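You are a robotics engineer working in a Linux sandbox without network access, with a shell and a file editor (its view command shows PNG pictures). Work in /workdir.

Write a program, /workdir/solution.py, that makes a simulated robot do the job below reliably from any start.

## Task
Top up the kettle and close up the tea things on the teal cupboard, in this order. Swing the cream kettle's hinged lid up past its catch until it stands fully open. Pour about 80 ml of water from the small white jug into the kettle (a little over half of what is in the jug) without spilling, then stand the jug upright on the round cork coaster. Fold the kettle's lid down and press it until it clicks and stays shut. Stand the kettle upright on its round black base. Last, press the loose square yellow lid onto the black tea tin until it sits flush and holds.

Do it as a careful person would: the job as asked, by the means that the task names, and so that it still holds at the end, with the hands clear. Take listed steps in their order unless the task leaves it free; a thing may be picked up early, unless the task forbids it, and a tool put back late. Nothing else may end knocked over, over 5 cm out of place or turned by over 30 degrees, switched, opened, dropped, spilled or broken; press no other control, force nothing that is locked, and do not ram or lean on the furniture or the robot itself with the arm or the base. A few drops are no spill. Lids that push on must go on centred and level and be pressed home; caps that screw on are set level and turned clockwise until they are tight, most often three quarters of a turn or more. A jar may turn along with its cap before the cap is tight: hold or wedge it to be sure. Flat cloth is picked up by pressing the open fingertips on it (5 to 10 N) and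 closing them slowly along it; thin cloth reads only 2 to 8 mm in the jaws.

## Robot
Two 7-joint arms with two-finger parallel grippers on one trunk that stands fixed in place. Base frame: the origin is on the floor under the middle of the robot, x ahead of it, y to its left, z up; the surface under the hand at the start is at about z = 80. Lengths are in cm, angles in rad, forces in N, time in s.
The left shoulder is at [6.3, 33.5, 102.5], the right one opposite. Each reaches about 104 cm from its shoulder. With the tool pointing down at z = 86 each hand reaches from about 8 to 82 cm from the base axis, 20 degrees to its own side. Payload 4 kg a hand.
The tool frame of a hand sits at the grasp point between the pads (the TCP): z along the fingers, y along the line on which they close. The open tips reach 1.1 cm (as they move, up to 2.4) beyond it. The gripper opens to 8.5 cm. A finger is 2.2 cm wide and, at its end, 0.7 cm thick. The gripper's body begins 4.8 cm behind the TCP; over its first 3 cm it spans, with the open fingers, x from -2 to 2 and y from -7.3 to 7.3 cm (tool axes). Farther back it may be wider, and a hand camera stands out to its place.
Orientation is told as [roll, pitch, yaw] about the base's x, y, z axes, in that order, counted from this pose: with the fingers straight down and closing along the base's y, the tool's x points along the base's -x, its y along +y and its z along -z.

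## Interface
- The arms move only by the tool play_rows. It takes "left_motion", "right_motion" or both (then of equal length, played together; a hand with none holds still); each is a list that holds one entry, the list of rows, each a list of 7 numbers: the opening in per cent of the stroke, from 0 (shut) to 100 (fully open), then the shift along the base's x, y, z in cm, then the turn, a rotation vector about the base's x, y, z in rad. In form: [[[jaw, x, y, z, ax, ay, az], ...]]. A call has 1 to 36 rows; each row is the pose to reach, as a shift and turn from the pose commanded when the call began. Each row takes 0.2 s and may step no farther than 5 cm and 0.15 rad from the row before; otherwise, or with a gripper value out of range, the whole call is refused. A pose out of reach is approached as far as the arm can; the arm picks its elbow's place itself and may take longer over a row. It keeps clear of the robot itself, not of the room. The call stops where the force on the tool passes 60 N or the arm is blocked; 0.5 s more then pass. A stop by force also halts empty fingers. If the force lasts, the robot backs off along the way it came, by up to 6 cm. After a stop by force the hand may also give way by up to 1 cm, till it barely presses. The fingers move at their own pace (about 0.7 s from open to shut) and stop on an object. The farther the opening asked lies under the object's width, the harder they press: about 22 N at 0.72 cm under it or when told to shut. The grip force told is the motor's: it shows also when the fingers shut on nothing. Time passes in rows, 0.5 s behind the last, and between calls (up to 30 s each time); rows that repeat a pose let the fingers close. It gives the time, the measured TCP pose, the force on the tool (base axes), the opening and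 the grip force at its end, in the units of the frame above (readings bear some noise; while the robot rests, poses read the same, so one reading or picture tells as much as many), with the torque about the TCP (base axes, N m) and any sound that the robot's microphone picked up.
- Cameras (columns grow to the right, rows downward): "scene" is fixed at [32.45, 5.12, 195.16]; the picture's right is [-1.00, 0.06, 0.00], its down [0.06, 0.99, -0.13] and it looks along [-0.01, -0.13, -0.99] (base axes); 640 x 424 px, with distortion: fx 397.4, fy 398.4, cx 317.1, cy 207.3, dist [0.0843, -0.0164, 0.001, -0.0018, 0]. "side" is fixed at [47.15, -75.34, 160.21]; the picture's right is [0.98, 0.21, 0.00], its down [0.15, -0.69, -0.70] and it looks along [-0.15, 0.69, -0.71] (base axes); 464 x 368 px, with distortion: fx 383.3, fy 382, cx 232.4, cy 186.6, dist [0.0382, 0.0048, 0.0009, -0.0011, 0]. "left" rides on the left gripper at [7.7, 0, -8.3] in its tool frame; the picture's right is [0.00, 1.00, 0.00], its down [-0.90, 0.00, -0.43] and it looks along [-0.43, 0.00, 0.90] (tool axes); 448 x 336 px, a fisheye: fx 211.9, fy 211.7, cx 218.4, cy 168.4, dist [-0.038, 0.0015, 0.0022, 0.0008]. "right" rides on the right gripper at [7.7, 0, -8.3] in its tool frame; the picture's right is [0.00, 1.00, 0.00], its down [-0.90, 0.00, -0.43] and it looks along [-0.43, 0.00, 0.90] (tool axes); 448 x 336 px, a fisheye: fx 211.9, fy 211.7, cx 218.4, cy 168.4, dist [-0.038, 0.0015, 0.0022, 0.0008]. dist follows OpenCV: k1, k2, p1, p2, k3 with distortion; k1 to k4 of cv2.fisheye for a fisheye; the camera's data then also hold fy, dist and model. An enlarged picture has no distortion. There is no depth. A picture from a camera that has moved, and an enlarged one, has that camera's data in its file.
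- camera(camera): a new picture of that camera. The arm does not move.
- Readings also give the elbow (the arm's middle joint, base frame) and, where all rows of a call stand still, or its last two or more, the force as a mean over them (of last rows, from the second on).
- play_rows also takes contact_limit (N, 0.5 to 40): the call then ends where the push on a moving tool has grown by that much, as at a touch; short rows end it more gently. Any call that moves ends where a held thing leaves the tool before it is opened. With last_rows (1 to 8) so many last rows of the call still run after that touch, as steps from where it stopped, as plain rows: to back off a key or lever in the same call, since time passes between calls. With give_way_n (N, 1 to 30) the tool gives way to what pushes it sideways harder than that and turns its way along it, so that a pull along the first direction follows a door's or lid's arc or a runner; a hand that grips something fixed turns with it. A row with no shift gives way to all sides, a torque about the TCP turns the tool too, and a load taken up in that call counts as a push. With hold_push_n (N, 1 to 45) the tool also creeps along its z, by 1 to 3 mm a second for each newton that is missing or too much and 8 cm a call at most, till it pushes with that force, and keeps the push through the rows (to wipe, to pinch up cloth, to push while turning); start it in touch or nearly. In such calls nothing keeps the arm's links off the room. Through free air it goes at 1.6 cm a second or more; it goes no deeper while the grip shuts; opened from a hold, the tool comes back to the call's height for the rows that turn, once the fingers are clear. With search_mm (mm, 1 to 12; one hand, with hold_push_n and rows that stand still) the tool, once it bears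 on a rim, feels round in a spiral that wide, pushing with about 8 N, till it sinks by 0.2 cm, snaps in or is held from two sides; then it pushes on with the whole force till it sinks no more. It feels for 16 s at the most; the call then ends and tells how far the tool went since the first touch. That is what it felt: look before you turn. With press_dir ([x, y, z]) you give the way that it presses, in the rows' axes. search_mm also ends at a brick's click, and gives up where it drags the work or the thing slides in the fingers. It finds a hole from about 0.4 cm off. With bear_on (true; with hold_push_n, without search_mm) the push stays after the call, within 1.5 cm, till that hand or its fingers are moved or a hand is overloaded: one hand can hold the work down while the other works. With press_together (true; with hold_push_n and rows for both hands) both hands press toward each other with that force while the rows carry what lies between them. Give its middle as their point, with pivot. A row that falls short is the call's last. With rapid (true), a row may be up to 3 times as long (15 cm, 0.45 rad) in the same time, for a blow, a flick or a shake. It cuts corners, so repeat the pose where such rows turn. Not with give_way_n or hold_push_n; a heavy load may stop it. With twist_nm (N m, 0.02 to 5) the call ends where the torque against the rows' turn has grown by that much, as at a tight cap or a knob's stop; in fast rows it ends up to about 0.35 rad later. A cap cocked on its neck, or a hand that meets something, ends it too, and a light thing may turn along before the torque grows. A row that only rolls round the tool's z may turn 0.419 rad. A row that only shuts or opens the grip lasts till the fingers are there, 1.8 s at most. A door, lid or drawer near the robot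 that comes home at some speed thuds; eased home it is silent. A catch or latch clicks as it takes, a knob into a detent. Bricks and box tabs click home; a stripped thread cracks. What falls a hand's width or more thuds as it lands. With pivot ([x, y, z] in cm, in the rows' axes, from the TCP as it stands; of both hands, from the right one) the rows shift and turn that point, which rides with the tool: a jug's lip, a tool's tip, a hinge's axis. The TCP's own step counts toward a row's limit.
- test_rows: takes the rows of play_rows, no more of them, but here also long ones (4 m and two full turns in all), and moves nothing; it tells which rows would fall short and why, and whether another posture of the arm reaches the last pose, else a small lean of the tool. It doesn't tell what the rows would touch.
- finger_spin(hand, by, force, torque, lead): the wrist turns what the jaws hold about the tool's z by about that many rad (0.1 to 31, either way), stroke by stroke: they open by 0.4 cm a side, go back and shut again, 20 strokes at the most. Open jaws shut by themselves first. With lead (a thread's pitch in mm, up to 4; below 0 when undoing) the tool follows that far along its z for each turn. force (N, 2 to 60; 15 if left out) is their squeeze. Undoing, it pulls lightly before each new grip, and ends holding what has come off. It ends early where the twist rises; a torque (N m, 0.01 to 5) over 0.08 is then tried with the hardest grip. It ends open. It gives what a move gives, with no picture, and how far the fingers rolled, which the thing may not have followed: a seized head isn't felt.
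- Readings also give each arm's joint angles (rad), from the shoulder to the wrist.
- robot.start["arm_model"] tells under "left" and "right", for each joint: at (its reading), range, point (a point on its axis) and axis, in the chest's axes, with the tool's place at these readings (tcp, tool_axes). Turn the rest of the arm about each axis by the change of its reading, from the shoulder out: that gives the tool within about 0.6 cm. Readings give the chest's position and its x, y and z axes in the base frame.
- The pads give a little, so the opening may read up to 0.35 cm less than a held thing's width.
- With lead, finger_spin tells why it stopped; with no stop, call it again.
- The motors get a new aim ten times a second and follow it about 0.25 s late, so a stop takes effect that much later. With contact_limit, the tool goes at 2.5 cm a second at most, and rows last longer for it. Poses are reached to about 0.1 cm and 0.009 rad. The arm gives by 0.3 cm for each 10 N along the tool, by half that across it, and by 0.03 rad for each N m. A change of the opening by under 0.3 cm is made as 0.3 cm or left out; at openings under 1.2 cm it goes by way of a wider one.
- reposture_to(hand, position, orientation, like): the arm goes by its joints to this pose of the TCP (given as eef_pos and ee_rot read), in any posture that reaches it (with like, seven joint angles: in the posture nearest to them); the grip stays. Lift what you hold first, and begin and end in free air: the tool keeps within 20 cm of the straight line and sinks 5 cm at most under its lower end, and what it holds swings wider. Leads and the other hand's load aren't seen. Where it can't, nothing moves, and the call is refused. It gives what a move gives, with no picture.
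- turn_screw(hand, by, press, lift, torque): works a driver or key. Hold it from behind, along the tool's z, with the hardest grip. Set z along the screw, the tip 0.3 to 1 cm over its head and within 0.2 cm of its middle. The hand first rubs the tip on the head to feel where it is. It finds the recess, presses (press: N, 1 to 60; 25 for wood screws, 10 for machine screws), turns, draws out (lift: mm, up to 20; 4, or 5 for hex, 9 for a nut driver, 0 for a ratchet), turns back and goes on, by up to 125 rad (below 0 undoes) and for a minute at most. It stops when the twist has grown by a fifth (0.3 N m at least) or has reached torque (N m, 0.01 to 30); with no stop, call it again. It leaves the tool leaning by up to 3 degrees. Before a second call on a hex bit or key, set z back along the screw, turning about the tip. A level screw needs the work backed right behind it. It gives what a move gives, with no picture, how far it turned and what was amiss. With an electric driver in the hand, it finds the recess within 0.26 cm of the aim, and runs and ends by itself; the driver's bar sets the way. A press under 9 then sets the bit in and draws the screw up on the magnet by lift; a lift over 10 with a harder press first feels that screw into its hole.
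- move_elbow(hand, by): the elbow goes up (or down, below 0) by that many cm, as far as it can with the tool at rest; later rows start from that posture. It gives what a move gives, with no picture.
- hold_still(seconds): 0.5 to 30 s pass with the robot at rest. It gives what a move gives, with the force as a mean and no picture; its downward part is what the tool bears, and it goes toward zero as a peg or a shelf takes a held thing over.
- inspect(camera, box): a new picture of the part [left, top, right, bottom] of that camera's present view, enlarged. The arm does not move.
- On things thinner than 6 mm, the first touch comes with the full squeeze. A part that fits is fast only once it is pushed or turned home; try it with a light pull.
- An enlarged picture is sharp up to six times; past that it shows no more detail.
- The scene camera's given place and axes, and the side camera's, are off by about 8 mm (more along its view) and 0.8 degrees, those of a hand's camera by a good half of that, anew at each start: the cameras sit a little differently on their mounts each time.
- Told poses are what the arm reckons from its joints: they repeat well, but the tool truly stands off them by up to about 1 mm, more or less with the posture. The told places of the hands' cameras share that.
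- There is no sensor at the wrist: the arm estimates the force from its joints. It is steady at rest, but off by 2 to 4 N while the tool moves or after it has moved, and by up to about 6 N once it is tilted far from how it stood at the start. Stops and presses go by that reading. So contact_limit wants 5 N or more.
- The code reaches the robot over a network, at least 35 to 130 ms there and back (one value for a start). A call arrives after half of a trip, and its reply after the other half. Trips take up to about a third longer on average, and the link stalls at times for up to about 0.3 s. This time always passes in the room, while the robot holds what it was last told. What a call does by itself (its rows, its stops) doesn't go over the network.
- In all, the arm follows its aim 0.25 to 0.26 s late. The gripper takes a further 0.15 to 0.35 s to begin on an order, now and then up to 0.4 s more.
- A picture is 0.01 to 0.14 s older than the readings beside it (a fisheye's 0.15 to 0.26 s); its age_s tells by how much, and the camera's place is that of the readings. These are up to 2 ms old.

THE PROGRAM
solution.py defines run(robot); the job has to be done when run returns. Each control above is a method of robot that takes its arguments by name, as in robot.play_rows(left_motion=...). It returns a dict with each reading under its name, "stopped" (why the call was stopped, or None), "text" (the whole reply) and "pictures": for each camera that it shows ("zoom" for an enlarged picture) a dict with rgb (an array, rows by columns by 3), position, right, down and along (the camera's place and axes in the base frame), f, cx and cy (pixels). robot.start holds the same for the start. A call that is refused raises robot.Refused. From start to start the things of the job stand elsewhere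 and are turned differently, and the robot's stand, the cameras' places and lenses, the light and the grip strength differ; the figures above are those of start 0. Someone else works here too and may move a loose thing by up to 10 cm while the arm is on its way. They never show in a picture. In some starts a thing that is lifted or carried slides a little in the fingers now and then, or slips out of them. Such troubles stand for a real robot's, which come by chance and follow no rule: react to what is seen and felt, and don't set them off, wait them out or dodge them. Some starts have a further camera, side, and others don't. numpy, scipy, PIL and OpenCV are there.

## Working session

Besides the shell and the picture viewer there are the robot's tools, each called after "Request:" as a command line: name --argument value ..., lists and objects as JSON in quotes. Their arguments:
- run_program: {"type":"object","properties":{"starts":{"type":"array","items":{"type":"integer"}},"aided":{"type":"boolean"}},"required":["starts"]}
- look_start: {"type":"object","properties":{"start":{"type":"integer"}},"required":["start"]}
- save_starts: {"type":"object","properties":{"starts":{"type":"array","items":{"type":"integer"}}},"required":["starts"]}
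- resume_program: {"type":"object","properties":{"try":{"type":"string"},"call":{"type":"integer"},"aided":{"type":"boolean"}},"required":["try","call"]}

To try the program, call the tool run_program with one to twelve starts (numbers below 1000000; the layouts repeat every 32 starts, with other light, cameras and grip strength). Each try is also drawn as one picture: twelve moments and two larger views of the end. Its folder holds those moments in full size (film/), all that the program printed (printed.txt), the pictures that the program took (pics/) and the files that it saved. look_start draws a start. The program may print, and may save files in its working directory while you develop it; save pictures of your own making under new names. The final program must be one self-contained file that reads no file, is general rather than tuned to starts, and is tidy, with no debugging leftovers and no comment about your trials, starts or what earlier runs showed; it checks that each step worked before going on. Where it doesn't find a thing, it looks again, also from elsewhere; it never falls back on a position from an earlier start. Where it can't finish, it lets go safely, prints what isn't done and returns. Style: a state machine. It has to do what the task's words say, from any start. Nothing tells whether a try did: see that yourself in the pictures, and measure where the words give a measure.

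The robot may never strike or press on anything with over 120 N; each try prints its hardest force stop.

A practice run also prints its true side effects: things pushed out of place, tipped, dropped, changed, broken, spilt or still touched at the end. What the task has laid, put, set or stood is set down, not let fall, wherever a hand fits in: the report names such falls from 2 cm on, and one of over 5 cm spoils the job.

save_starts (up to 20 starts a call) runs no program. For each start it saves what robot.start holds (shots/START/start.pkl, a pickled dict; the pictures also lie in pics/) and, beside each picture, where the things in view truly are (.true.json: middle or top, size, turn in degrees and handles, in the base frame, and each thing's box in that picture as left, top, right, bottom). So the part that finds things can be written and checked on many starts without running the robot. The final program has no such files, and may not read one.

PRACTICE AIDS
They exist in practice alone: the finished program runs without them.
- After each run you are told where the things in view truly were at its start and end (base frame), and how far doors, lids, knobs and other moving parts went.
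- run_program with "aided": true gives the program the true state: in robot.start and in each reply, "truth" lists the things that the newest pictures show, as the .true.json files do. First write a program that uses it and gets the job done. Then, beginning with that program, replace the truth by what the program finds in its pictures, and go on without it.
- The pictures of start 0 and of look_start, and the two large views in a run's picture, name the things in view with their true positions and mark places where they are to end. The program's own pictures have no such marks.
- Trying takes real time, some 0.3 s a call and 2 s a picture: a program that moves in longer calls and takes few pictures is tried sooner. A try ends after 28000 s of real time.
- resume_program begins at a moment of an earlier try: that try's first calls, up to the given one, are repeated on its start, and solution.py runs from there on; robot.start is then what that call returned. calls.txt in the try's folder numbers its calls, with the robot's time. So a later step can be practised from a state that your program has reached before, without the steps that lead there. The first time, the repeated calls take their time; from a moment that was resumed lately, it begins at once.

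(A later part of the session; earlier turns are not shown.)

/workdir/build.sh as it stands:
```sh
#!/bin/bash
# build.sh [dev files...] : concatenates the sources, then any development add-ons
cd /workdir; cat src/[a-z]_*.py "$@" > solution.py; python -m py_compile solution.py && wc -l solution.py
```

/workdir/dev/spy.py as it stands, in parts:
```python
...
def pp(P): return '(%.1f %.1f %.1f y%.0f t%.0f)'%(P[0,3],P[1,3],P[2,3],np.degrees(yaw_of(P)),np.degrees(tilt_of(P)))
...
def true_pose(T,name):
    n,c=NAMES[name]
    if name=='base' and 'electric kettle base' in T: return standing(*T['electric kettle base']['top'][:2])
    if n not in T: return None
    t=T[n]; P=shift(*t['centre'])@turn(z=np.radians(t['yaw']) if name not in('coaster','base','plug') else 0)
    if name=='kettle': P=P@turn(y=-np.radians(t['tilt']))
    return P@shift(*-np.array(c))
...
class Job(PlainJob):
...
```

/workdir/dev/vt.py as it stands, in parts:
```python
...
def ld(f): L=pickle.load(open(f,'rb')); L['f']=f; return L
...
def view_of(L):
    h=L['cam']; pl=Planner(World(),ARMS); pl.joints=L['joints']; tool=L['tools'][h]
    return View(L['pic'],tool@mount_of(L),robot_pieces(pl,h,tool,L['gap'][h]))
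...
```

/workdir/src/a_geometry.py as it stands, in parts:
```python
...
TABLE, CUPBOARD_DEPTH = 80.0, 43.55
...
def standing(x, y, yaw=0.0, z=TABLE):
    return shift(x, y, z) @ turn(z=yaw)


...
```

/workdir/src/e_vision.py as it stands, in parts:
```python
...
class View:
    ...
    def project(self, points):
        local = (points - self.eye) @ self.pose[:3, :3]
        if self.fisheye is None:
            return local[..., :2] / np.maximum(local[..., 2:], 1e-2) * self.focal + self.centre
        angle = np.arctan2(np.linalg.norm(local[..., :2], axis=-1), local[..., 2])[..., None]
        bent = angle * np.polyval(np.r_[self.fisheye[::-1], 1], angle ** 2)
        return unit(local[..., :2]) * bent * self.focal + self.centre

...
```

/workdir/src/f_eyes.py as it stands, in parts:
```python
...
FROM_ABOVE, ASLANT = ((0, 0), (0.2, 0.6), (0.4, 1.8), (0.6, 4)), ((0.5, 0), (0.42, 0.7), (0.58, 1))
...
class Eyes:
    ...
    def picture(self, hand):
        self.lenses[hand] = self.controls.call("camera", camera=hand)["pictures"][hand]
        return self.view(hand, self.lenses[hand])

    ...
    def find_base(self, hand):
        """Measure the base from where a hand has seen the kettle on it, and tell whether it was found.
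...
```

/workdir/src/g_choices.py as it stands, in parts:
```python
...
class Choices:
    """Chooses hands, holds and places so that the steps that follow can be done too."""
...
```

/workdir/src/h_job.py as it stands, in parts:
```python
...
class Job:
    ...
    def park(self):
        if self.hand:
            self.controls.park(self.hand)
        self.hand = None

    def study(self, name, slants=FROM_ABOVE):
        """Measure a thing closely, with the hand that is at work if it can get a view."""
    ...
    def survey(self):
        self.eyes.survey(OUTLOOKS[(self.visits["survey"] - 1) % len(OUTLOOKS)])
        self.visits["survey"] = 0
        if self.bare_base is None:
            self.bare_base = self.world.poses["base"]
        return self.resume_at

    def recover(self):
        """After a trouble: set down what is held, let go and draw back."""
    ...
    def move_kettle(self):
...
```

```bash
cd /workdir; cat src/e_vision.py
```

```text
# ----------------------------------------------------------------------------- how the things look

# Weights on the logarithms of red, green and blue that make a material stand out from what is round it.
DARK, LIGHT, GREY, CORK, YELLOW = (0.8, -1.6, 0), (0.6, 0, 0.4), (2, -2, 0), (0.7, 0, -0.7), (0.4, 0.4, -0.8)
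Part = namedtuple("Part", "rings points normals tone")


def solid(rings, tone=None):
    """A surface through rings of points, capped at both ends. One without a tone only hides things."""
    rings = np.asarray(rings, float)
    caps = [(ring + ring.mean(axis=0))[None] / 2 for ring in rings[[0, -1]]]
    points = np.repeat(np.concatenate([caps[0], rings, caps[1]]), 2, axis=0)[1:-1]
    normals = np.cross(np.roll(points, -1, axis=1) - np.roll(points, 1, axis=1), np.gradient(points, axis=0))
    return Part(rings, points[1:-1], unit(normals)[1:-1], tone)


def round_rings(profile, beak=((0, 1), (0, 0)), beak_width=1.0, chord=-99.0):
    """Rings of the given heights and radii, drawn out to a beak or cut off by a chord on the side of -x."""
    angles = circle(48)
    bulge = np.maximum(0, 1 - np.hypot(angles - np.pi, 0.1) / beak_width) ** 2 / (1 - 0.1 / beak_width) ** 2
    return np.array([np.c_[np.maximum(chord, radii * np.cos(angles)), radii * np.sin(angles), np.full(48, height)]
                     for height, radius in profile for radii in [radius + np.interp(height, *beak) * bulge]])


def square_rings(profile, straight):
    """Rings of the given heights and half widths, with straight sides of a half length and round corners."""
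    ways = np.c_[np.cos(circle(64)), np.sin(circle(64))]
    rings = []
    for height, half in profile:
        square = half * ways / abs(ways).max(axis=1, keepdims=True)
        core = square.clip(-straight, straight)
        rings.append(np.c_[core + (half - straight) * unit(square - core), np.full(64, height)])
    return np.array(rings)


def tube_rings(path, half_width, half_thickness):
    """Oval rings along a smooth curve through points (x, z)."""
    path = CubicSpline(np.arange(len(path)), path)(np.linspace(0, len(path) - 1, 3 * len(path) - 2))
    centres = np.insert(path, 1, 0, axis=1)
    across = np.cross(unit(np.gradient(centres, axis=0)), (0, 1, 0))
    cosines, sines = np.cos(circle(12))[:, None], np.sin(circle(12))[:, None]
    return centres[:, None] + half_width * cosines * (0, 1, 0) + half_thickness * sines * across[:, None]


JUG_PROFILE = ((0, 2.68), (1.25, 3.13), (2.25, 3.44), (3.0, 3.68), (3.75, 3.77), (4.5, 3.7), (5.4, 3.52), (6.25, 3.32),
               (7.25, 3.11), (8.25, 2.98), (9.0, 3.01), (9.95, 3.13), (10.13, 3.04))
JUG_HANDLE = [(3.23, 8.19), (5.0, 8.89), (6.57, 7.97), (7.07, 6.3), (6.21, 4.59), (4.99, 3.39), (3.72, 2.73)]
KETTLE_PROFILE = [(z, np.interp(z, (1.6, 7.6, 19.7), (7.92, 7.38, 5.98))) for z in np.linspace(1.6, 19.7, 16)]
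KETTLE_LID = round_rings([(19.2, 5.1), (19.8, 5.83), (20.07, 5.83), (20.42, 4.6), (20.7, 2.0)], chord=-4.3)
KETTLE_PARTS = [
    solid(round_rings(KETTLE_PROFILE, ((15.5, 19.7), (0, 2.18)), 0.67), LIGHT),
    solid(round_rings([(19.3, 5.58), (19.32, 5.58)], ((0, 1), (2.1, 2.1)), 0.66), DARK),
    solid(tube_rings([(6.8, 17.8), (8.7, 18.0), (10.55, 17.6), (11.7, 16.2), (12.1, 13), (12.3, 9.5), (12.1, 6.3),
                      (11.0, 4.9), (9.7, 4.45), (8.0, 4.2)], 1.13, 1.28), DARK)]
SHAPES = {
    "kettle": KETTLE_PARTS + [solid(KETTLE_LID[1:], DARK)],
    "open kettle": KETTLE_PARTS + [solid(apply(turn(y=LID_SWING, about=HINGE), KETTLE_LID), DARK)],
    "jug": [solid(round_rings(JUG_PROFILE, ((7.5, 10), (0, 0.85)), 0.74), LIGHT),
            solid(tube_rings(JUG_HANDLE, 0.68, 0.48), LIGHT)],
    "coaster": [solid(round_rings([(0.13, 5.0), (0.6, 5.0)]), CORK)],
    "base": [solid(round_rings([(0.3, 9.05), (2.3, 8.93)]), DARK)],
    "laden base": [solid(round_rings([(0.5, 8.95), (2.3, 8.93)]), GREY)],
    "lid": [solid(square_rings([(0.05, 3.96), (0.75, 3.96), (0.77, 3.83), (1.53, 3.83), (1.76, 3.64)], 2.34), YELLOW)],
    "tin": [solid(square_rings([(11.23, 3.57), (11.25, 3.57)], 2.14), DARK),
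            solid(square_rings([(0, 3.7), (9.5, 3.7)], 2.2))],
    "plug": [solid(square_rings([(0.55, 2.2), (2.55, 2.2)], 1.5), DARK)],
}
# The pale strips on the open fingers' sides, in the tool frame.
PADS = [solid([[(x, side * 4.73 + y, z) for y, z in np.r_[
    np.linspace((0.255, -2.5), (0.255, 0.2), 20), np.linspace((-0.255, 0.2), (-0.255, -2.5), 20),
    np.linspace((-0.2, -2.57), (0.2, -2.57), 8)]] for x in (1.099, 1.1)], LIGHT) for side in (-1, 1)]


def hand_outline(gap):
    """Convex pieces that cover the fingers and the palm in the tool frame, each as its corners."""
    tip, knuckle = 2.4 - 1.3 * (gap / 8.5) ** 2, 6.0 + 1.3 * gap / 8.5
    sections = [(tip, 1.15, gap / 2, gap / 2 + 0.8), (tip - 3.7, 1.15, gap / 2, gap / 2 + 1.4),
                (tip - 4.6, 1.5, gap / 2 - 0.3, knuckle), (-8.5, 2.0, 1.0, knuckle)]
    corners = [[(x, y, z) for x in (-half, half) for y in (inner, outer)] for z, half, inner, outer in sections]
    pieces = [np.array(near + far) * (1, side, 1) for near, far in zip(corners, corners[1:]) for side in (-1, 1)]
    palm = [(x, y, z) for x, z in ((2, -4.8), (-2, -4.8), (3.8, -9), (-2, -9)) for y in (-3.5, 3.5)]
    return pieces + [np.array(palm)]


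def robot_pieces(planner, hand, tool, gap):
    """Convex pieces that cover the fingers of a hand and the whole other arm."""
    ball = unit(np.array([way for way in product((-1, 0, 1), repeat=3) if any(way)], float))
    return ([apply(tool, corners) for corners in hand_outline(gap)]
            + [centre + 1.15 * radius * ball for centre, radius in zip(*planner.body(OTHER[hand]))])


def pieces_of(shape, pose):
    """A shape as convex pieces, each with its tone."""
    return [(apply(pose, part.rings[index:index + 2].reshape(-1, 3)), part.tone)
            for part in shape for index in range(len(part.rings) - 1)]


# ----------------------------------------------------------------------------- pictures

CAMERA_MOUNT = rigid(np.array([[0, 1, 0], [-0.9024, 0, -0.4309], [-0.4309, 0, 0.9024]]).T, (7.7, 0, -8.4))
PAD_BOXES = ((90, 180, 170, 290), (265, 180, 345, 290))
FISHEYE_RADIUS = 215


class View:
    """A picture, the pose of its camera, and convex pieces of the robot that hide things in it."""

    def __init__(self, picture, pose, blockers=()):
        self.pose, self.eye, self.blockers = pose, pose[:3, 3], [(piece, None) for piece in blockers]
        self.focal, self.centre = picture["f"], np.array([picture["cx"], picture["cy"]])
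        self.fisheye = picture.get("dist")
        self.size = np.array(picture["rgb"].shape[1::-1])
        self.logs = cv2.GaussianBlur(np.log(picture["rgb"] + np.float32(12)), (0, 0), 0.8)

    def project(self, points):
        local = (points - self.eye) @ self.pose[:3, :3]
        if self.fisheye is None:
            return local[..., :2] / np.maximum(local[..., 2:], 1e-2) * self.focal + self.centre
        angle = np.arctan2(np.linalg.norm(local[..., :2], axis=-1), local[..., 2])[..., None]
        bent = angle * np.polyval(np.r_[self.fisheye[::-1], 1], angle ** 2)
        return unit(local[..., :2]) * bent * self.focal + self.centre

    def colours(self, pixels):
        """The logarithms of the colours at a table of pixels."""
        return cv2.remap(self.logs, pixels.astype(np.float32), None, cv2.INTER_LINEAR, borderMode=cv2.BORDER_REPLICATE)

    def cover(self, pixels, pieces):
        """The distance and the tone of the nearest piece at each pixel."""
        pieces = list(pieces) + self.blockers
        starts = np.cumsum([0] + [len(corners) for corners, _ in pieces])
        corners = np.vstack([corners for corners, _ in pieces])
        middles = np.add.reduceat(corners, starts[:-1]) / np.diff(starts)[:, None] - self.eye
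        depths = np.linalg.norm(middles, axis=1)
        drawn = self.project(corners).clip(-9999, 9999).round().astype(np.int32)
        labels = np.full(self.size[::-1], len(pieces), np.int32)
        for index in np.argsort(-depths):
            if middles[index] @ self.pose[:3, 2] > 1:
                cv2.fillConvexPoly(labels, cv2.convexHull(drawn[starts[index]:starts[index + 1]]), int(index))
        columns, rows = np.moveaxis(pixels.clip(0, self.size - 1).round().astype(int), -1, 0)
        table = np.array([(depth + 1.5, *tone) if tone else (depth, 0, 0, 0)
                          for depth, (_, tone) in zip(depths, pieces)] + [(np.inf, 0, 0, 0)])
        return table[labels[rows, columns], 0], table[labels[rows, columns], 1:]

    def frames(self, pixels):
        inside = ((pixels > 3) & (pixels < self.size - 4)).all(axis=-1)
        return inside & ((self.fisheye is None) | (np.linalg.norm(pixels - self.centre, axis=-1) < FISHEYE_RADIUS))

    def outline(self, shape, pose, others=()):
        """The points on a shape's outline that can be seen, their outward normals and their tones."""
        eye, found = apply(inverse(pose), self.eye), []
        for part in (part for part in shape if part.tone):
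            facing = (part.normals * (eye - part.points)).sum(axis=-1, keepdims=True)
            table = np.concatenate([part.points, part.normals, facing], axis=-1)
            for first, second in ((table[:-1], table[1:]), (table[1::2], np.roll(table[1::2], 1, axis=1))):
                crossing = first[..., 6] * second[..., 6] < 0
                first, second = first[crossing], second[crossing]
                between = first + (second - first) * first[:, 6:] / (first[:, 6:] - second[:, 6:])
                found.append(np.c_[between[:, :3], unit(between[:, 3:6]), np.tile(part.tone, (len(between), 1))])
        points, normals, tones = np.hsplit(np.vstack(found), 3)
        distances = np.linalg.norm(points - eye, axis=1)
        margins = (0.08 + 2 * distances / self.focal)[:, None] * normals
        pixels = self.project(apply(pose, [points + margins, points - margins]))
        depths, (outer, inner) = self.cover(pixels, pieces_of(shape, pose) + list(others))
        seen = np.flatnonzero(self.frames(pixels[0]) & (depths[0] > distances) & (outer != tones).any(axis=1)
                              & ((inner == tones).all(axis=1) | np.isinf(depths[1])))
        spacing = 0.06 * np.ptp(points, axis=0).max() ** 0.6 / np.linalg.norm(points.mean(axis=0) - eye)
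        cells = np.c_[unit(points - eye) / spacing, tones][seen].round()
        seen = seen[np.unique(cells, axis=0, return_index=True)[1]]
        return points[seen], normals[seen], tones[seen]

    def contrast(self, outline, poses, width):
        """For each pose, how many points of an outline have their tone inside and another outside."""
        points, normals, tones = outline
        if not len(points):
            return np.zeros(len(poses))
        inner, outer = (self.colours(self.project(apply(poses, points + side * width * normals))) for side in (-1, 1))
        return (((inner - outer) * tones).sum(axis=-1) / 0.4).clip(-0.5, 1).sum(axis=1)

    def edges(self, outline, pose, reach):
        """The edge within reach of each point of an outline: its pixel, its normal in cm per pixel, its strength."""
        points, normals, tones = outline
        pixels = self.project(apply(pose, points))
        out = (self.project(apply(pose, points + 0.01 * normals)) - pixels) / 0.01
        tangents = unit(np.cross(normals, points - apply(inverse(pose), self.eye)))
        along = unit(self.project(apply(pose, points + 0.01 * tangents)) - pixels)
        out -= along * (out * along).sum(axis=1, keepdims=True)
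        scale = np.linalg.norm(out, axis=1, keepdims=True)
        pitch = np.maximum(reach * scale / 10, 0.4)
        step = unit(out) * pitch
        line = pixels[:, None] + np.arange(-14, 15)[:, None] * step[:, None]
        colours = sum(self.colours(line + side * along[:, None]) for side in (-1.5, 0, 1.5))
        profile = (colours * tones[:, None]).sum(axis=-1)
        fall = -gaussian_filter1d(profile, 1.5, order=1)[:, 3:-3] * np.hypot(1.25, 1.2 / pitch)
        peaks = (fall[:, 1:-1] >= fall[:, :-2]) & (fall[:, 1:-1] > fall[:, 2:])
        best = (peaks * np.minimum(fall[:, 1:-1], 0.5) * np.hanning(35)[7:-7]).argmax(axis=1)
        before, peak, after = np.take_along_axis(fall, best[:, None] + np.arange(3), axis=1).T
        found = (peak >= before) & (peak > after)
        where = best - 10 + 0.5 * (before - after) / np.where(found, before + after - 2 * peak, np.inf)
        return pixels + where[:, None] * step, unit(out) / scale, peak * found


# ----------------------------------------------------------------------------- fitting shapes to pictures

Fit = namedtuple("Fit", "pose support count")
STILL = (0, 1)


def moved(pose, frame, change):
    """A pose after shifts and turns (six numbers, or rows of them) in another frame."""
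    change = np.asarray(change, float)
    motion = np.tile(np.eye(4), change.shape[:-1] + (1, 1))
    motion[..., :3, :3], motion[..., :3, 3] = Rotation.from_rotvec(change[..., 3:]).as_matrix(), change[..., :3]
    return frame @ motion @ inverse(frame) @ pose


def best_pose(views, shape, guess, poses, width, others=()):
    """Of poses near a guess, the one whose outline stands out best, and how well it does."""
    outlines = [view.outline(shape, guess, others) for view in views]
    scores = sum(view.contrast(outline, poses, width) for view, outline in zip(views, outlines))
    return poses[scores.argmax()], scores.max() / (sum(len(outline[0]) for outline in outlines) + 20)


def fit(views, shape, guess, frame, leeway, others=(), start=None, reaches=(0.6, 0.35, 0.2, 0.12), weight=0.4):
    """Move a shape, by about its leeway along and round the axes of a frame, until its outline lies on edges."""
    pose = guess if start is None else start
    motion = inverse(frame) @ pose @ inverse(guess) @ frame
    leeway = np.array(leeway) + 1e-9
    change = (np.r_[motion[:3, 3], rotation_between(np.eye(4), motion)] / leeway).clip(-9, 9)
    for reach in reaches:
        outlines = [(view, view.outline(shape, pose, others)) for view in views]
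        found = [(view, outline[0], *view.edges(outline, pose, reach)) for view, outline in outlines if len(outline[0])]
        if not found:
            return Fit(pose, 0.0, 0)
        trust = np.concatenate([(strength / 0.2 - 0.3).clip(0, 1) for *_, strength in found])
        pixel_sizes = np.concatenate([np.linalg.norm(normals, axis=1) for *_, normals, _ in found])
        spread = np.hypot(reach / 2.5, 0.5 * pixel_sizes)
        for _ in range(5):
            poses = moved(guess, frame, (change + np.r_[np.zeros((1, 6)), 0.01 * np.eye(6)]) * leeway)
            errors = np.hstack([((view.project(apply(poses, points)) - pixels) * normals).sum(axis=-1)
                                for view, points, pixels, normals, _ in found]) / spread
            slopes, weights = (errors[1:] - errors[0]) / 0.01, weight * trust / (1 + errors[0] ** 2) ** 2
            weighted = slopes * weights
            change = change - np.linalg.solve(weighted @ slopes.T + np.eye(6), weighted @ errors[0] + change)
        pose = moved(guess, frame, change * leeway)
    return Fit(pose, (trust * (abs(errors[0]) < 2)).mean(), len(trust))


def grid(*spans):
    """All combinations of six changes, each given as its extent to either side and its step."""
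    values = [np.arange(-round(extent / step), round(extent / step) + 0.5) * step for extent, step in spans]
    return np.array(list(product(*values)))


def leeway_of(shape, pose, length, angle):
    """The frame in which a standing thing may be off, and by how much. One raised on another may lean too."""
    frame = shift(*apply(pose, (0, 0, shape[0].rings[..., 2].max())))
    raised, turns = pose[2, 3] > TABLE + 1, np.ptp(np.linalg.norm(shape[0].rings[-1], axis=1)) > 0.01
    return frame, np.array([length, length, raised * length / 4, raised * angle / 3, raised * angle / 3, turns * angle])


def locate(views, shape, guess, others):
    """Fit a thing that stands near a guess."""
    frame, leeway = leeway_of(shape, guess, 2.0, 0.3)
    start = guess
    for width, changes in ((0.4, grid((2.4, 0.4), (2.4, 0.4), STILL, STILL, STILL, (leeway[5], 0.1))),
                           (0.3, grid((0.6, 0.3), (0.6, 0.3), STILL, *[(1.6 * leeway[3], 0.04)] * 2, STILL)),
                           (0.2, grid((0.6, 0.2), (0.6, 0.2), STILL, STILL, STILL, (0.6 * leeway[5], 0.04)))):
        poses = moved(start, leeway_of(shape, start, 0, 0)[0], changes)
        start, _ = best_pose(views, shape, start, poses, width, others)
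    return fit(views, shape, guess, frame, leeway, others, start, (0.5, 0.35, 0.2, 0.12))


def relocate(views, shape, guess, others):
    """Fit a thing that has most likely stayed where it was."""
    stayed = fit(views, shape, guess, *leeway_of(shape, guess, 0.25, 0.04), others, reaches=(0.4, 0.3, 0.2, 0.12))
    strayed = locate(views, shape, guess, others)
    return strayed if strayed.support > stayed.support + 0.15 else stayed


def scan(views, shape, guesses, extent, turning=STILL, others=()):
    """Each guess, shifted along its x and y and turned to where the shape stands out best. The best come first."""
    changes = grid((extent, 0.8), (extent, 0.8), STILL, STILL, STILL, turning)
    found = [best_pose(views, shape, guess, moved(guess, guess, changes), 0.6, others) for guess in guesses]
    return [pose for pose, _ in sorted(found, key=lambda entry: -entry[1])]


def merit(found):
    return found.support * found.count ** 0.3


def search(views, shape, spots, others, vacant):
    """Fit a thing that stands on a vacant place round one of the spots, turned any way."""
    places = list(filter(vacant, scan(views, shape, spots, 4.8, STILL, others)))
    guesses = [scan(views, shape, [place @ turn(z=angle) for angle in circle(10)], 1.6, (0.3, 0.1), others)[0]
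               for place in places[:5]]
    return [locate(views, shape, guess, others) for guess in guesses]


def teal_share(views, spots, others):
    """For a table of spots on the top, the share of the views that show teal there. Steep views count most."""
    seen = teal = 1e-9
    for view in views:
        pixels = view.project(spots)
        weights = view.frames(pixels) * np.isinf(view.cover(pixels, others)[0]) * unit(view.eye - spots)[..., 2] ** 3
        seen, teal = seen + weights, teal + weights * (view.colours(pixels) @ (-1, 1, 0) > 0.2)
    return np.where(seen > 0.01, teal / seen, np.nan)


def cylinders_over(spots, taken):
    """Cylinders that cover the spots taken by unknown things, which count as about as high as they are wide."""
    depths, cylinders = 0.5 * cv2.distanceTransform(taken.astype(np.uint8), cv2.DIST_L2, 3), []
    while depths.max() > 0.6 and len(cylinders) < 16:
        depth, spot = depths.max(), spots[np.unravel_index(depths.argmax(), depths.shape)]
        cylinders.append((*spot[:2], depth + 1.3, 0, min(2 * depth, 6)))
        depths[np.linalg.norm(spots - spot, axis=-1) < depth + 0.8] = 0
    return cylinders


def locate_held(views, shape, guess, tool, swivel, rock, passes=3):
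    """Fit a thing that may have slid along the pads, swivelled between them and rocked, by about those angles.

    One that has slid far is followed in further passes.
    """
    leeway = np.array([0.5, 0.2, 0.5, rock, swivel, rock])
    poses = moved(guess, tool, np.random.default_rng(0).normal(size=(5000, 6)) * leeway)
    scores = sum(view.contrast(view.outline(shape, guess), poses, 0.3) for view in views)
    found = max((fit(views, shape, guess, tool, leeway, (), start, (0.4, 0.3, 0.2, 0.12))
                 for start in [guess, *poses[np.argsort(-scores)[:8]]]), key=merit)
    if passes > 1 and apart(found.pose, guess)[0] > 0.4:
        further = locate_held(views, shape, found.pose, tool, swivel, rock, passes - 1)
        if further.support > found.support + 0.04:
            return further
    return found


def fit_mount(views, tool, mount):
    """The camera's pose on the tool, from pictures of the open fingers."""
    camera, start = tool @ mount, tool
    for spans in ([(2.0, 0.1), (2.0, 0.1), (2.4, 0.8)], [(0.1, 0.05), (0.1, 0.05), (3.0, 0.05)]):
        start, _ = best_pose(views, PADS, start, moved(start, tool, grid(*spans, STILL, STILL, STILL)), 0.1)
    seen = fit(views, PADS, tool, camera, [0.5] * 3 + [0.008] * 3, (), start, (0.25, 0.15, 0.08, 0.04, 0.03, 0.03), 1.0)
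    return inverse(seen.pose) @ camera if seen.support > 0.4 else mount
```

```bash
cd /workdir; for r in 039_start99 039_start104 039_start112 039_start114; do echo $r; ls runs/$r | grep -E 'base|state' | tr '\n' ' '; echo; done; ls runs/*/ | grep -c study_base; cat dev/basetest.py; cat dev/lib.py | head -60
```

```text
039_start99
pic027_study_base.pkl pic031_correction_base.pkl pic035_confirm_base.pkl state000.pkl state021.pkl state037.pkl state043.pkl state058.pkl state066.pkl state074.pkl state082.pkl state088.pkl state099.pkl state121.pkl state127.pkl state154.pkl state163.pkl 
039_start104
pic029_study_base.pkl pic033_correction_base.pkl pic036_confirm_base.pkl state000.pkl state022.pkl state042.pkl state049.pkl state065.pkl state073.pkl state081.pkl state089.pkl state095.pkl state108.pkl state130.pkl state135.pkl state164.pkl state173.pkl 
039_start112
pic028_study_base.pkl pic032_correction_base.pkl pic036_confirm_base.pkl state000.pkl state022.pkl state043.pkl state050.pkl state065.pkl state072.pkl state080.pkl state087.pkl state093.pkl state104.pkl state125.pkl state131.pkl state160.pkl state171.pkl 
039_start114
pic034_study_base.pkl pic038_correction_base.pkl pic041_confirm_base.pkl pic044_correction_base.pkl pic047_confirm_base.pkl state000.pkl state022.pkl state042.pkl state049.pkl state064.pkl state072.pkl state080.pkl state087.pkl state102.pkl state108.pkl state115.pkl state126.pkl state147.pkl state152.pkl state169.pkl state175.pkl state218.pkl state227.pkl 
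102
exec(open('/workdir/dev/vt.py').read())
for d in sorted(glob.glob('runs/03[345689]_*')+glob.glob('runs/04[02]_*')):
    fs=sorted(glob.glob(d+'/pic*.pkl'))
    for a,b in zip(fs,fs[1:]):
        if not(a.endswith('study_kettle.pkl') and b.endswith('confirm_base.pkl')): continue
        A,B=ld(a),ld(b)
        if B['poses']['kettle'][2,3]<80.5: continue
        W=World(); W.poses=dict(B['poses']); W.kettle_open=False
        if 'plug' not in W.poses: continue
        W.poses={k:v for k,v in W.poses.items() if k in SIGHTS or k=='plug'}
        E=Eyes(W,None,None); E.last_view=view_of(A); vb=view_of(B) if A['cam']==B['cam'] else None
        E.close_up=lambda *x:vb
        got=[]; E.accept=lambda n,f:got.append(f)
        T=true_pose(B['truth'],'base'); old=W.poses['base']; ok=E.find_base('right')
        print(d[5:],b[-20:-17],'pulled %.1f'%np.linalg.norm((T-old)[:2,3]),('err %.2f s%.2f/%d'%(np.linalg.norm((got[0].pose-T)[:2,3]),*got[0][1:])) if ok else 'NOT FOUND', '' if vb else 'one view')
import numpy as np, time, pickle, cv2, os
from scipy.spatial.transform import Rotation as Rot
np.set_printoptions(precision=3,suppress=True,linewidth=200)
R0=np.diag([-1.,1.,-1.])
def rv(v): return Rot.from_rotvec(np.asarray(v,float)).as_matrix()
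def logr(R): return Rot.from_matrix(R).as_rotvec()
def Rz(a): return rv([0,0,a])
def Ry(a): return rv([0,a,0])
def Rx(a): return rv([a,0,0])
def A(*a): return np.array(a,float)
def unit(v): return np.asarray(v,float)/np.linalg.norm(v)
D=np.deg2rad
CAM_P=A(7.7,0,-8.3)
class Cam:
    def __init__(s,p):
        s.p=np.array(p['position'],float); s.R=np.array([p['right'],p['down'],p['along']],float).T
        u,_,vt=np.linalg.svd(s.R); s.R=u@vt
        s.f=np.array([p['f'],p.get('fy',p['f'])]); s.c=np.array([p['cx'],p['cy']]); s.dist=p.get('dist'); s.model=p.get('model'); s.rgb=p.get('rgb')
    def proj(s,X):
        q=(np.asarray(X,float)-s.p)@s.R
        if s.model=='fisheye':
            r=np.hypot(q[...,0],q[...,1])+1e-12; t=np.arctan2(r,q[...,2]); k=s.dist; t2=t*t
            n=q[...,:2]*(t*(1+t2*(k[0]+t2*(k[1]+t2*(k[2]+t2*k[3]))))/r)[...,None]
        else:
            n=q[...,:2]/q[...,2:]
            if s.dist is not None:
                k=s.dist; x,y=n[...,0],n[...,1]; r2=x*x+y*y; g=1+r2*(k[0]+r2*(k[1]+r2*k[4]))
                n=np.stack([x*g+2*k[2]*x*y+k[3]*(r2+2*x*x),y*g+k[2]*(r2+2*y*y)+2*k[3]*x*y],-1)
        return n*s.f+s.c
    def ray(s,uv):
        n=(np.asarray(uv,float)-s.c)/s.f
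        if s.model=='fisheye':
            d=np.linalg.norm(n,axis=-1)+1e-12; t=d.copy(); k=s.dist
            for _ in range(10):
                t2=t*t; t=d/(1+t2*(k[0]+t2*(k[1]+t2*(k[2]+t2*k[3]))))
            q=np.concatenate([n*(np.sin(t)/d)[...,None],np.cos(t)[...,None]],-1)
        else:
            if s.dist is not None:
                n=cv2.undistortPoints(n.reshape(-1,1,2),np.eye(3),np.array(s.dist)).reshape(n.shape)
            q=np.concatenate([n,np.ones(n.shape[:-1]+(1,))],-1); q/=np.linalg.norm(q,axis=-1,keepdims=True)
        return q@s.R.T
    def hit(s,uv,z):
        d=s.ray(uv); return s.p+d*((z-s.p[2])/d[...,2])[...,None]
class Bot:
    def __init__(s,robot):
        s.r=robot; s.last=dict(robot.start); s.truth={}; s.take(robot.start); s.n=0
        s.cmd={h:s.pose(h) for h in('left','right')}; s.jaw={h:min(100,s.last[h+'_finger_gap']/0.085) for h in s.cmd}
        s.lens={}; s.log=[]
        for h in s.cmd:
            if h in robot.start.get('pictures',{}): s.lens[h]=robot.start['pictures'][h]
    def take(s,r):
        s.last.update(r)
        for t in r.get('truth') or []: s.truth[t['name']]=t
        return r
    def pose(s,h): return np.array(s.last[h+'_eef_pos']),Rot.from_euler('xyz',s.last[h+'_ee_rot']).as_matrix()@R0
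    def path(s,h,way,speed=20,wspeed=0.7,jaw=None,settle=0,say=False,**kw):
        if jaw is not None: s.jaw[h]=jaw
        P=[]; p,R=s.cmd[h]
        for p1,R1 in way:
            p1=np.array(p1,float); w=logr(R1@R.T)
```

```bash
cd /workdir; cat dev/vt.py | head -30; cat > dev/x9.py <<'E'
exec(open('/workdir/dev/vt.py').read())
ims=[]
for r in ('039_start99/pic027','039_start104/pic029','039_start112/pic028','039_start114/pic034'):
    A=ld(f'runs/{r}_study_base.pkl'); v=view_of(A); B=true_pose(A['truth'],'base'); T=A['truth']
    print(r,pp(B) if 'pp' in globals() else B[:3,3],T.get('electric kettle base',{}).get('yaw'),T.get('kettle plug',{}).get('centre'),T.get('kettle cord'),A['poses'].get('plug',np.eye(4))[:3,3], 'eye',v.eye)
    g=np.arange(-13,13,.045); Y,X=np.meshgrid(B[1,3]-g,B[0,3]-g); P=np.stack([X,Y,np.full_like(X,82)],-1)
    im=cv2.remap(A['pic']['rgb'],v.project(P).astype(np.float32),None,cv2.INTER_CUBIC)[...,::-1]
    ims.append((255*(im/255.)**.6).astype(np.uint8))
cv2.imwrite('v/m.png',np.vstack([np.hstack(ims[:2]),np.hstack(ims[2:])]))
E
python dev/x9.py
```

```text
# offline vision test helpers
import sys,os,glob,pickle,time
import numpy as np, cv2
np.set_printoptions(precision=2,suppress=True,linewidth=200)
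exec(''.join(open(f).read() for f in sorted(glob.glob('/workdir/src/[a-h]_*.py'))))
_a=open('/workdir/dev/spy.py').read(); exec(_a[_a.index('def pp('):_a.index('#END_TRUTH')])
_s=pickle.load(open(glob.glob('/workdir/shots/*/start.pkl')[0],'rb'))
ARMS={h:Arm(_s['arm_model'][h],np.array(_s['chest position'])) for h in SIDES}
def ld(f): L=pickle.load(open(f,'rb')); L['f']=f; return L
def draw(L,view,items,size=448):
    im=np.ascontiguousarray(L['pic']['rgb'][...,::-1]); k=size/max(im.shape[:2]); im=cv2.resize(im,None,fx=k,fy=k,interpolation=cv2.INTER_CUBIC if k>1 else cv2.INTER_AREA)
    for pts,col in items:
        for u in (view.project(pts)+.5)*k-.5:
            if abs(u).max()<5000: cv2.circle(im,tuple(int(v) for v in np.round(u*8)),6,col,-1,cv2.LINE_AA,3)
    im=cv2.copyMakeBorder(im,0,size-im.shape[0],0,size-im.shape[1],0); cv2.putText(im,L['f'][-40:].replace('start','s').replace('pic','')[:-4].split('runs/')[-1],(3,12),0,.4,(0,0,255),1); return im
def sheet(ims,n,out='/workdir/v/a.png'):
    ims=list(ims)
    while len(ims)%n: ims.append(np.zeros_like(ims[0]))
    cv2.imwrite(out,np.vstack([np.hstack(ims[k:k+n]) for k in range(0,len(ims),n)]))
MOUNTS=pickle.load(open('/workdir/v/mounts.pkl','rb')) if os.path.exists('/workdir/v/mounts.pkl') else {}
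def mount_of(L):
    if L.get('mount') is not None: return L['mount']
    d=os.path.dirname(L['f']); k=(os.path.basename(d),L['cam'])
    if k not in MOUNTS:
        l=[x for x in map(ld,sorted(glob.glob(d+'/pic*finger.pkl'))) if x['cam']==L['cam']]; tool=l[0]['tools'][L['cam']]
        MOUNTS[k]=fit_mount([View(x['pic'],tool@CAMERA_MOUNT) for x in l],tool,CAMERA_MOUNT)
    return MOUNTS[k]
def view_of(L):
    h=L['cam']; pl=Planner(World(),ARMS); pl.joints=L['joints']; tool=L['tools'][h]
    return View(L['pic'],tool@mount_of(L),robot_pieces(pl,h,tool,L['gap'][h]))
039_start99/pic027 (58.4 -33.6 80.0 y0 t0) 179.0 [66.8, -46.0, 98.0] {'name': 'kettle cord', 'centre': [58.4, -40.9, 86.2], 'corners': [[49.7, -33.6, 81.2], [49.7, -33.6, 81.2], [65.7, -46.0, 95.0], [65.7, -46.0, 95.0]], 'top_z': 95.0} [ 68.2 -45.7  97.4] eye [ 58.3  -33.33 109.28]
039_start104/pic029 (54.9 -44.0 80.0 y0 t0) 168.0 [66.8, -51.0, 98.0] {'name': 'kettle cord', 'centre': [56.9, -47.4, 86.3], 'corners': [[46.5, -42.2, 81.2], [46.5, -42.2, 81.2], [65.7, -51.0, 95.0], [65.6, -50.8, 94.3]], 'top_z': 95.0} [ 68.2 -51.3  97.4] eye [ 55.31 -43.92 110.52]
039_start112/pic028 (52.5 -35.1 80.0 y0 t0) -177.0 [66.8, -46.0, 98.0] {'name': 'kettle cord', 'centre': [55.4, -40.4, 87.2], 'corners': [[43.6, -35.5, 80.7], [43.6, -35.5, 80.7], [65.7, -46.0, 95.0], [65.6, -45.8, 94.4]], 'top_z': 95.0} [ 68.2 -46.2  97.4] eye [ 53.28 -34.83 110.55]
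039_start114/pic034 (59.9 -39.0 80.0 y0 t0) 142.0 [71.8, -46.0, 98.0] {'name': 'kettle cord', 'centre': [62.6, -40.7, 86.5], 'corners': [[53.1, -33.7, 80.9], [53.1, -33.7, 80.9], [70.7, -46.0, 95.0], [70.7, -46.0, 95.0]], 'top_z': 95.0} [ 73.2 -46.3  97.4] eye [ 59.98 -38.87 108.96]
```

View /workdir/v/m.png

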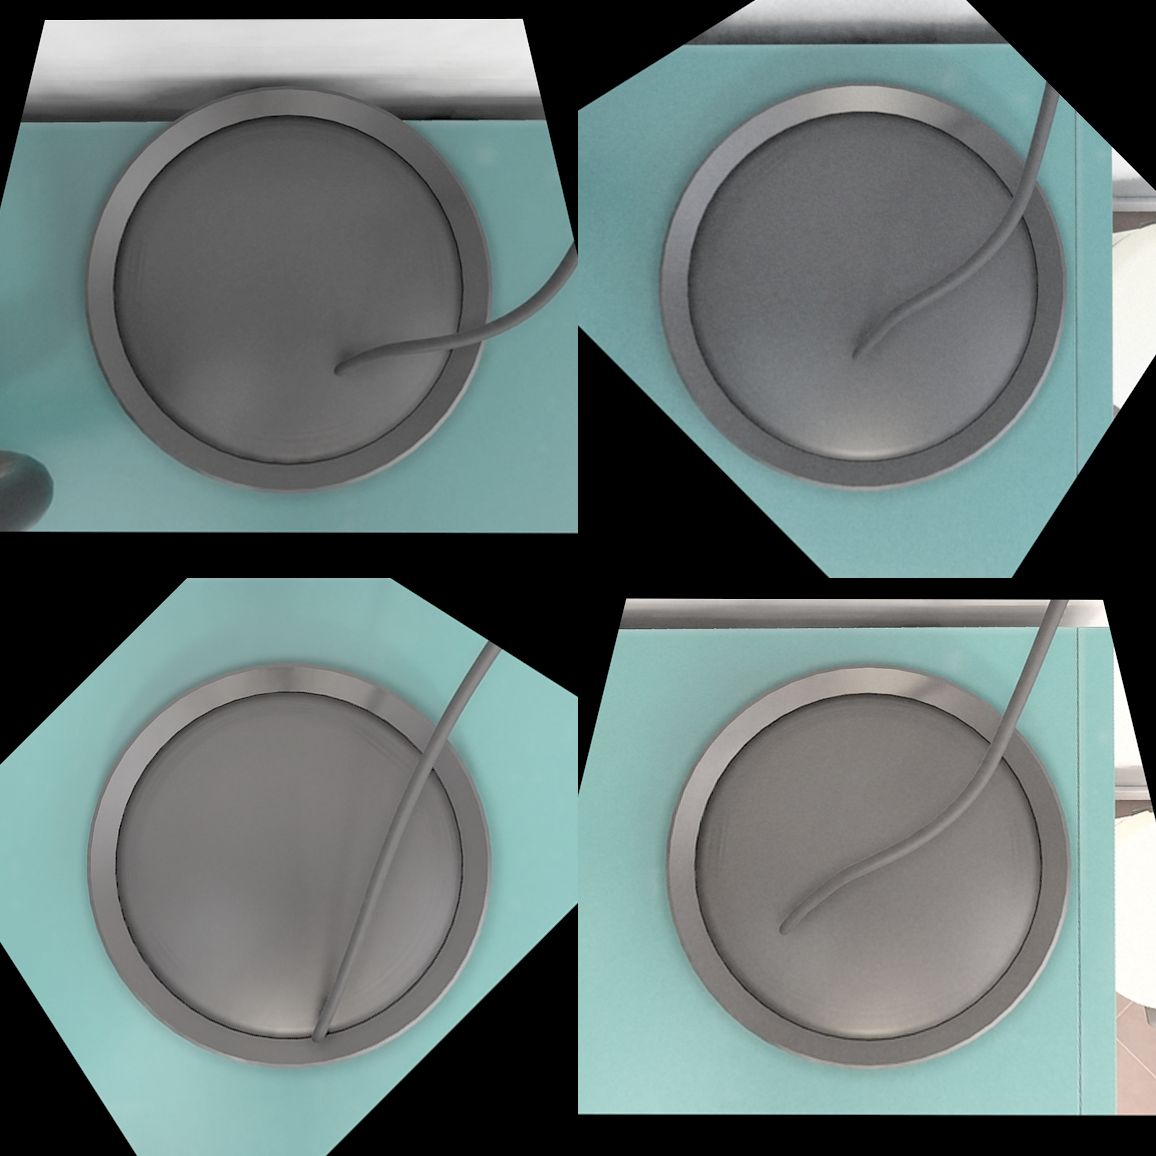

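```bash
cd /workdir; cat > dev/yawtest.py <<'E'


# development: only the kettle's move, at a heading taken from a list
import os
def next_case():
    for k in range(999):
        try: os.close(os.open('/workdir/v/case%03d'%k,os.O_CREAT|os.O_EXCL)); return k
        except FileExistsError: pass
        except OSError: return int(np.random.default_rng().integers(99))
_seats=Choices.seats
def seats(s,name):
    if name!='kettle': return _seats(s,name)
    p=s.world.poses['base']; d=np.arctan2(*(s.world.poses['plug']-p)[1::-1,3])
    return [(standing(*p[:2,3],d-np.radians(DIR+e),TABLE+1.7),abs(e)/8) for e in range(-10,11,5)]
Choices.seats=seats
def run(robot):
    global DIR
    DIR=DIRS[next_case()%len(DIRS)]; print('DIR',DIR)
    job=Job(robot); job.survey(); job.study('kettle'); job.park()
    for _ in range(4):
        job.visits['move_kettle']+=1
        try:
            if job.move_kettle()=='check_kettle': break
        except Trouble as t: print(t); job.recover(); job.survey()
    print('stand',pp(job.world.poses['kettle']))
    job.study('kettle',ASLANT); ok=job.eyes.find_base(job.hand); job.park(); job.eyes.picture('right'); T=job.eyes.truth
    print('seen',pp(job.world.poses['kettle']),ok,pp(job.world.poses['base']),'bare',pp(job.bare_base))
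    B=true_pose(T,'base'); K=true_pose(T,'kettle')
    print('true',pp(K),pp(B),'base yaw',T.get('kettle base',{}).get('yaw'),'pulled %.1f off %.1f'%(np.linalg.norm((B-job.bare_base)[:2,3]),np.linalg.norm((B-K)[:2,3])))
E
echo 'DIRS=[55,80,110,150]' > dev/dirs.py; rm -f v/case*; ./build.sh dev/spy.py dev/yawtest.py dev/dirs.py
```

```text
1903 solution.py
```

Request:
run_program --starts '[18,82,114,178]' --aided true

```text
start 18: the program ran to its end; ended at 353 s after 95 calls; force stops 0; side effects: none; picture: runs/052_start18/film.png
truly, at the start (base frame, cm): kettle lid middle [59.3, -13.8, 99.9], turned to -0.0 degrees (shut 0.0, open 82.0); milk jug middle [40.1, -3.9, 85.0], turned -169.0 degrees; kettle middle [59.0, -11.0, 89.8], turned 96.0 degrees; coaster middle [38.5, 23.1, 80.3], turned 150.0 degrees; electric kettle base top [59.9, -39.0, 81.8], turned 142.0 degrees; tea tin middle [52.8, 37.4, 85.6], turned 3.0 degrees; lid middle [51.0, 27.0, 80.9], turned 0.0 degrees
truly, at the end (base frame, cm): kettle lid middle [59.3, -13.8, 99.9], turned to -0.0 degrees (shut 0.0, open 82.0); milk jug middle [40.1, -3.9, 85.0], turned -169.0 degrees; kettle middle [59.0, -11.0, 89.8], turned 96.0 degrees; coaster middle [38.5, 23.1, 80.3], turned 150.0 degrees; electric kettle base top [59.9, -39.0, 81.8], turned 142.0 degrees; tea tin middle [52.8, 37.4, 85.6], turned 3.0 degrees; teaspoon middle [40.0, 37.0, 80.7], turned 10.0 degrees; kettle plug middle [71.8, -46.0, 98.0], turned -90.0 degrees; kettle cord middle [62.6, -40.7, 86.5]; dial middle [62.0, 38.0, 84.8], turned to 0.0 degrees (shut 0.0, open 355.0); lid middle [51.0, 27.0, 80.9], turned 0.0 degrees; kettle base middle [59.9, -39.0, 81.3], turned 52.0 degrees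; teapot middle [44.6, 75.0, 91.9], turned 0.0 degrees; kitchen timer middle [62.0, 38.0, 81.7], turned -90.0 degrees
truly, parts that move: kettle lid turns from 0 (shut) to 82 (open) degrees: -0 at the start, -0 to -0 on the way, -0 at the end; dial turns from 0 (shut) to 355 (open) degrees: 0 at the start, 0 to 0 on the way, 0 at the end; kettle switch turns from 0 (shut) to 14 (open) degrees: -0 at the start, -0 to -0 on the way, -0 at the end
DIR 150
found no way to bring the kettle within reach
found no way to bring the kettle within reach
found no way to bring the kettle within reach
found no way to bring the kettle within reach
stand (59.5 -14.0 80.0 y96 t0)
seen (59.5 -14.0 80.0 y97 t0) True (60.1 -39.0 80.0 y150 t0) bare (60.0 -38.9 80.0 y108 t0)
true (59.3 -14.1 80.0 y96 t0) (59.9 -39.0 80.0 y0 t0) base yaw 52.0 pulled 0.1 off 24.9

start 82: the program ran to its end; ended at 161 s after 67 calls; force stops 0; side effects: none; picture: runs/052_start82/film.png
truly, at the start (base frame, cm): kettle lid middle [59.3, -13.8, 99.9], turned to -0.0 degrees (shut 0.0, open 82.0); milk jug middle [40.1, -3.9, 85.0], turned -169.0 degrees; kettle middle [59.0, -11.0, 89.8], turned 96.0 degrees; coaster middle [38.5, 23.1, 80.3], turned 150.0 degrees; electric kettle base top [59.9, -39.0, 81.8], turned 142.0 degrees; tea tin middle [52.8, 37.4, 85.6], turned 3.0 degrees; lid middle [51.0, 27.0, 80.9], turned 0.0 degrees
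truly, at the end (base frame, cm): kettle lid middle [60.2, -40.6, 102.5], turned to -0.0 degrees (shut 0.0, open 82.0); milk jug middle [40.1, -3.9, 85.0], turned -169.0 degrees; kettle middle [59.9, -42.2, 92.2], turned -127.0 degrees; coaster middle [38.5, 23.1, 80.3], turned 150.0 degrees; electric kettle base top [62.7, -41.0, 81.9], turned 143.0 degrees; tea tin middle [52.8, 37.4, 85.6], turned 3.0 degrees; kettle switch middle [52.0, -37.8, 83.6], turned to -0.0 degrees (shut 0.0, open 14.0); teaspoon middle [40.0, 37.0, 80.7], turned 10.0 degrees; kettle plug middle [71.8, -46.0, 98.0], turned -90.0 degrees; dial middle [62.0, 38.0, 84.8], turned to 0.0 degrees (shut 0.0, open 355.0); lid middle [51.0, 27.0, 80.9], turned 0.0 degrees; kettle cord middle [65.2, -41.9, 85.0]; teapot middle [44.6, 75.0, 91.9], turned 0.0 degrees; kitchen timer middle [62.0, 38.0, 81.7], turned -90.0 degrees; kettle base middle [62.7, -41.0, 81.4], turned 53.0 degrees
truly, parts that move: kettle lid turns from 0 (shut) to 82 (open) degrees: -0 at the start, -0 to -0 on the way, -0 at the end; dial turns from 0 (shut) to 355 (open) degrees: 0 at the start, 0 to 0 on the way, 0 at the end; kettle switch turns from 0 (shut) to 14 (open) degrees: -0 at the start, -0 to -0 on the way, -0 at the end
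DIR 110
stand (60.0 -38.9 81.7 y-138 t0)
seen (63.4 -39.0 82.9 y-127 t9) True (63.0 -41.0 80.0 y83 t0) bare (60.0 -38.9 80.0 y83 t0)
true (60.8 -41.0 82.0 y-127 t9) (62.7 -41.0 80.0 y0 t0) base yaw 53.0 pulled 3.4 off 1.9

start 114: the program ran to its end; ended at 429 s after 251 calls; force stops 0; side effects: none; picture: runs/052_start114/film.png
truly, at the start (base frame, cm): kettle lid middle [59.3, -13.8, 99.9], turned to -0.0 degrees (shut 0.0, open 82.0); milk jug middle [40.1, -3.9, 85.0], turned -169.0 degrees; kettle middle [59.0, -11.0, 89.8], turned 96.0 degrees; coaster middle [38.5, 23.1, 80.3], turned 150.0 degrees; electric kettle base top [59.9, -39.0, 81.8], turned 142.0 degrees; tea tin middle [52.8, 37.4, 85.6], turned 3.0 degrees; lid middle [51.0, 27.0, 80.9], turned 0.0 degrees
truly, at the end (base frame, cm): kettle lid middle [59.7, -15.7, 99.9], turned to -0.0 degrees (shut 0.0, open 82.0); milk jug middle [40.1, -3.9, 85.0], turned -169.0 degrees; kettle middle [59.4, -12.9, 89.8], turned 97.0 degrees; coaster middle [38.5, 23.1, 80.3], turned 150.0 degrees; electric kettle base top [59.9, -39.0, 81.8], turned 142.0 degrees; tea tin middle [52.8, 37.4, 85.6], turned 3.0 degrees; teaspoon middle [40.0, 37.0, 80.7], turned 10.0 degrees; kettle plug middle [71.8, -46.0, 98.0], turned -90.0 degrees; kettle cord middle [62.6, -40.7, 86.5]; dial middle [62.0, 38.0, 84.8], turned to 0.0 degrees (shut 0.0, open 355.0); lid middle [51.0, 27.0, 80.9], turned 0.0 degrees; kettle base middle [59.9, -39.0, 81.3], turned 52.0 degrees; teapot middle [44.6, 75.0, 91.9], turned 0.0 degrees; kitchen timer middle [62.0, 38.0, 81.7], turned -90.0 degrees
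truly, parts that move: kettle lid turns from 0 (shut) to 82 (open) degrees: -0 at the start, -0 to -0 on the way, -0 at the end; dial turns from 0 (shut) to 355 (open) degrees: 0 at the start, 0 to 0 on the way, 0 at the end; kettle switch turns from 0 (shut) to 14 (open) degrees: -0 at the start, -0 to -0 on the way, 0 at the end
DIR 80
the thing slipped out of the fingers
found no way to set the kettle down
found no way to set the kettle down
found no way to set the kettle down
stand (59.8 -15.9 80.0 y97 t0)
seen (59.8 -16.1 80.0 y98 t0) True (60.1 -39.0 80.0 y36 t0) bare (60.0 -39.0 80.0 y36 t0)
true (59.8 -16.0 80.0 y97 t0) (59.9 -39.0 80.0 y0 t0) base yaw 52.0 pulled 0.1 off 23.0

start 178: the program ran to its end; ended at 125 s after 55 calls; force stops 0; side effects: none; picture: runs/052_start178/film.png
truly, at the start (base frame, cm): kettle lid middle [59.3, -13.8, 99.9], turned to -0.0 degrees (shut 0.0, open 82.0); milk jug middle [40.1, -3.9, 85.0], turned -169.0 degrees; kettle middle [59.0, -11.0, 89.8], turned 96.0 degrees; coaster middle [38.5, 23.1, 80.3], turned 150.0 degrees; electric kettle base top [59.9, -39.0, 81.8], turned 142.0 degrees; tea tin middle [52.8, 37.4, 85.6], turned 3.0 degrees; lid middle [51.0, 27.0, 80.9], turned 0.0 degrees
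truly, at the end (base frame, cm): kettle lid middle [59.5, -38.3, 102.8], turned to -0.0 degrees (shut 0.0, open 82.0); milk jug middle [40.1, -3.9, 85.0], turned -169.0 degrees; kettle middle [61.5, -41.0, 92.9], turned -81.0 degrees; coaster middle [38.5, 23.1, 80.3], turned 150.0 degrees; electric kettle base top [62.5, -39.3, 81.9], turned 142.0 degrees; tea tin middle [52.8, 37.4, 85.6], turned 3.0 degrees; kettle switch middle [53.7, -44.8, 83.8], turned to -0.0 degrees (shut 0.0, open 14.0); teaspoon middle [40.0, 37.0, 80.7], turned 10.0 degrees; kettle plug middle [71.8, -46.0, 98.0], turned -90.0 degrees; dial middle [62.0, 38.0, 84.8], turned to 0.0 degrees (shut 0.0, open 355.0); lid middle [51.0, 27.0, 80.9], turned 0.0 degrees; kettle cord middle [64.4, -41.0, 85.2]; teapot middle [44.6, 75.0, 91.9], turned 0.0 degrees; kitchen timer middle [62.0, 38.0, 81.7], turned -90.0 degrees; kettle base middle [62.5, -39.3, 81.3], turned 52.0 degrees
truly, parts that move: kettle lid turns from 0 (shut) to 82 (open) degrees: -0 at the start, -0 to -0 on the way, -0 at the end; dial turns from 0 (shut) to 355 (open) degrees: 0 at the start, 0 to 0 on the way, 0 at the end; kettle switch turns from 0 (shut) to 14 (open) degrees: -0 at the start, -0 to -0 on the way, -0 at the end
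DIR 55
stand (60.0 -38.8 81.7 y-83 t0)
seen (62.6 -37.7 83.1 y-81 t9) True (62.5 -39.4 80.0 y78 t0) bare (60.0 -38.8 80.0 y78 t0)
true (61.3 -39.5 82.7 y-81 t9) (62.5 -39.3 80.0 y0 t0) base yaw 52.0 pulled 2.5 off 1.3
```

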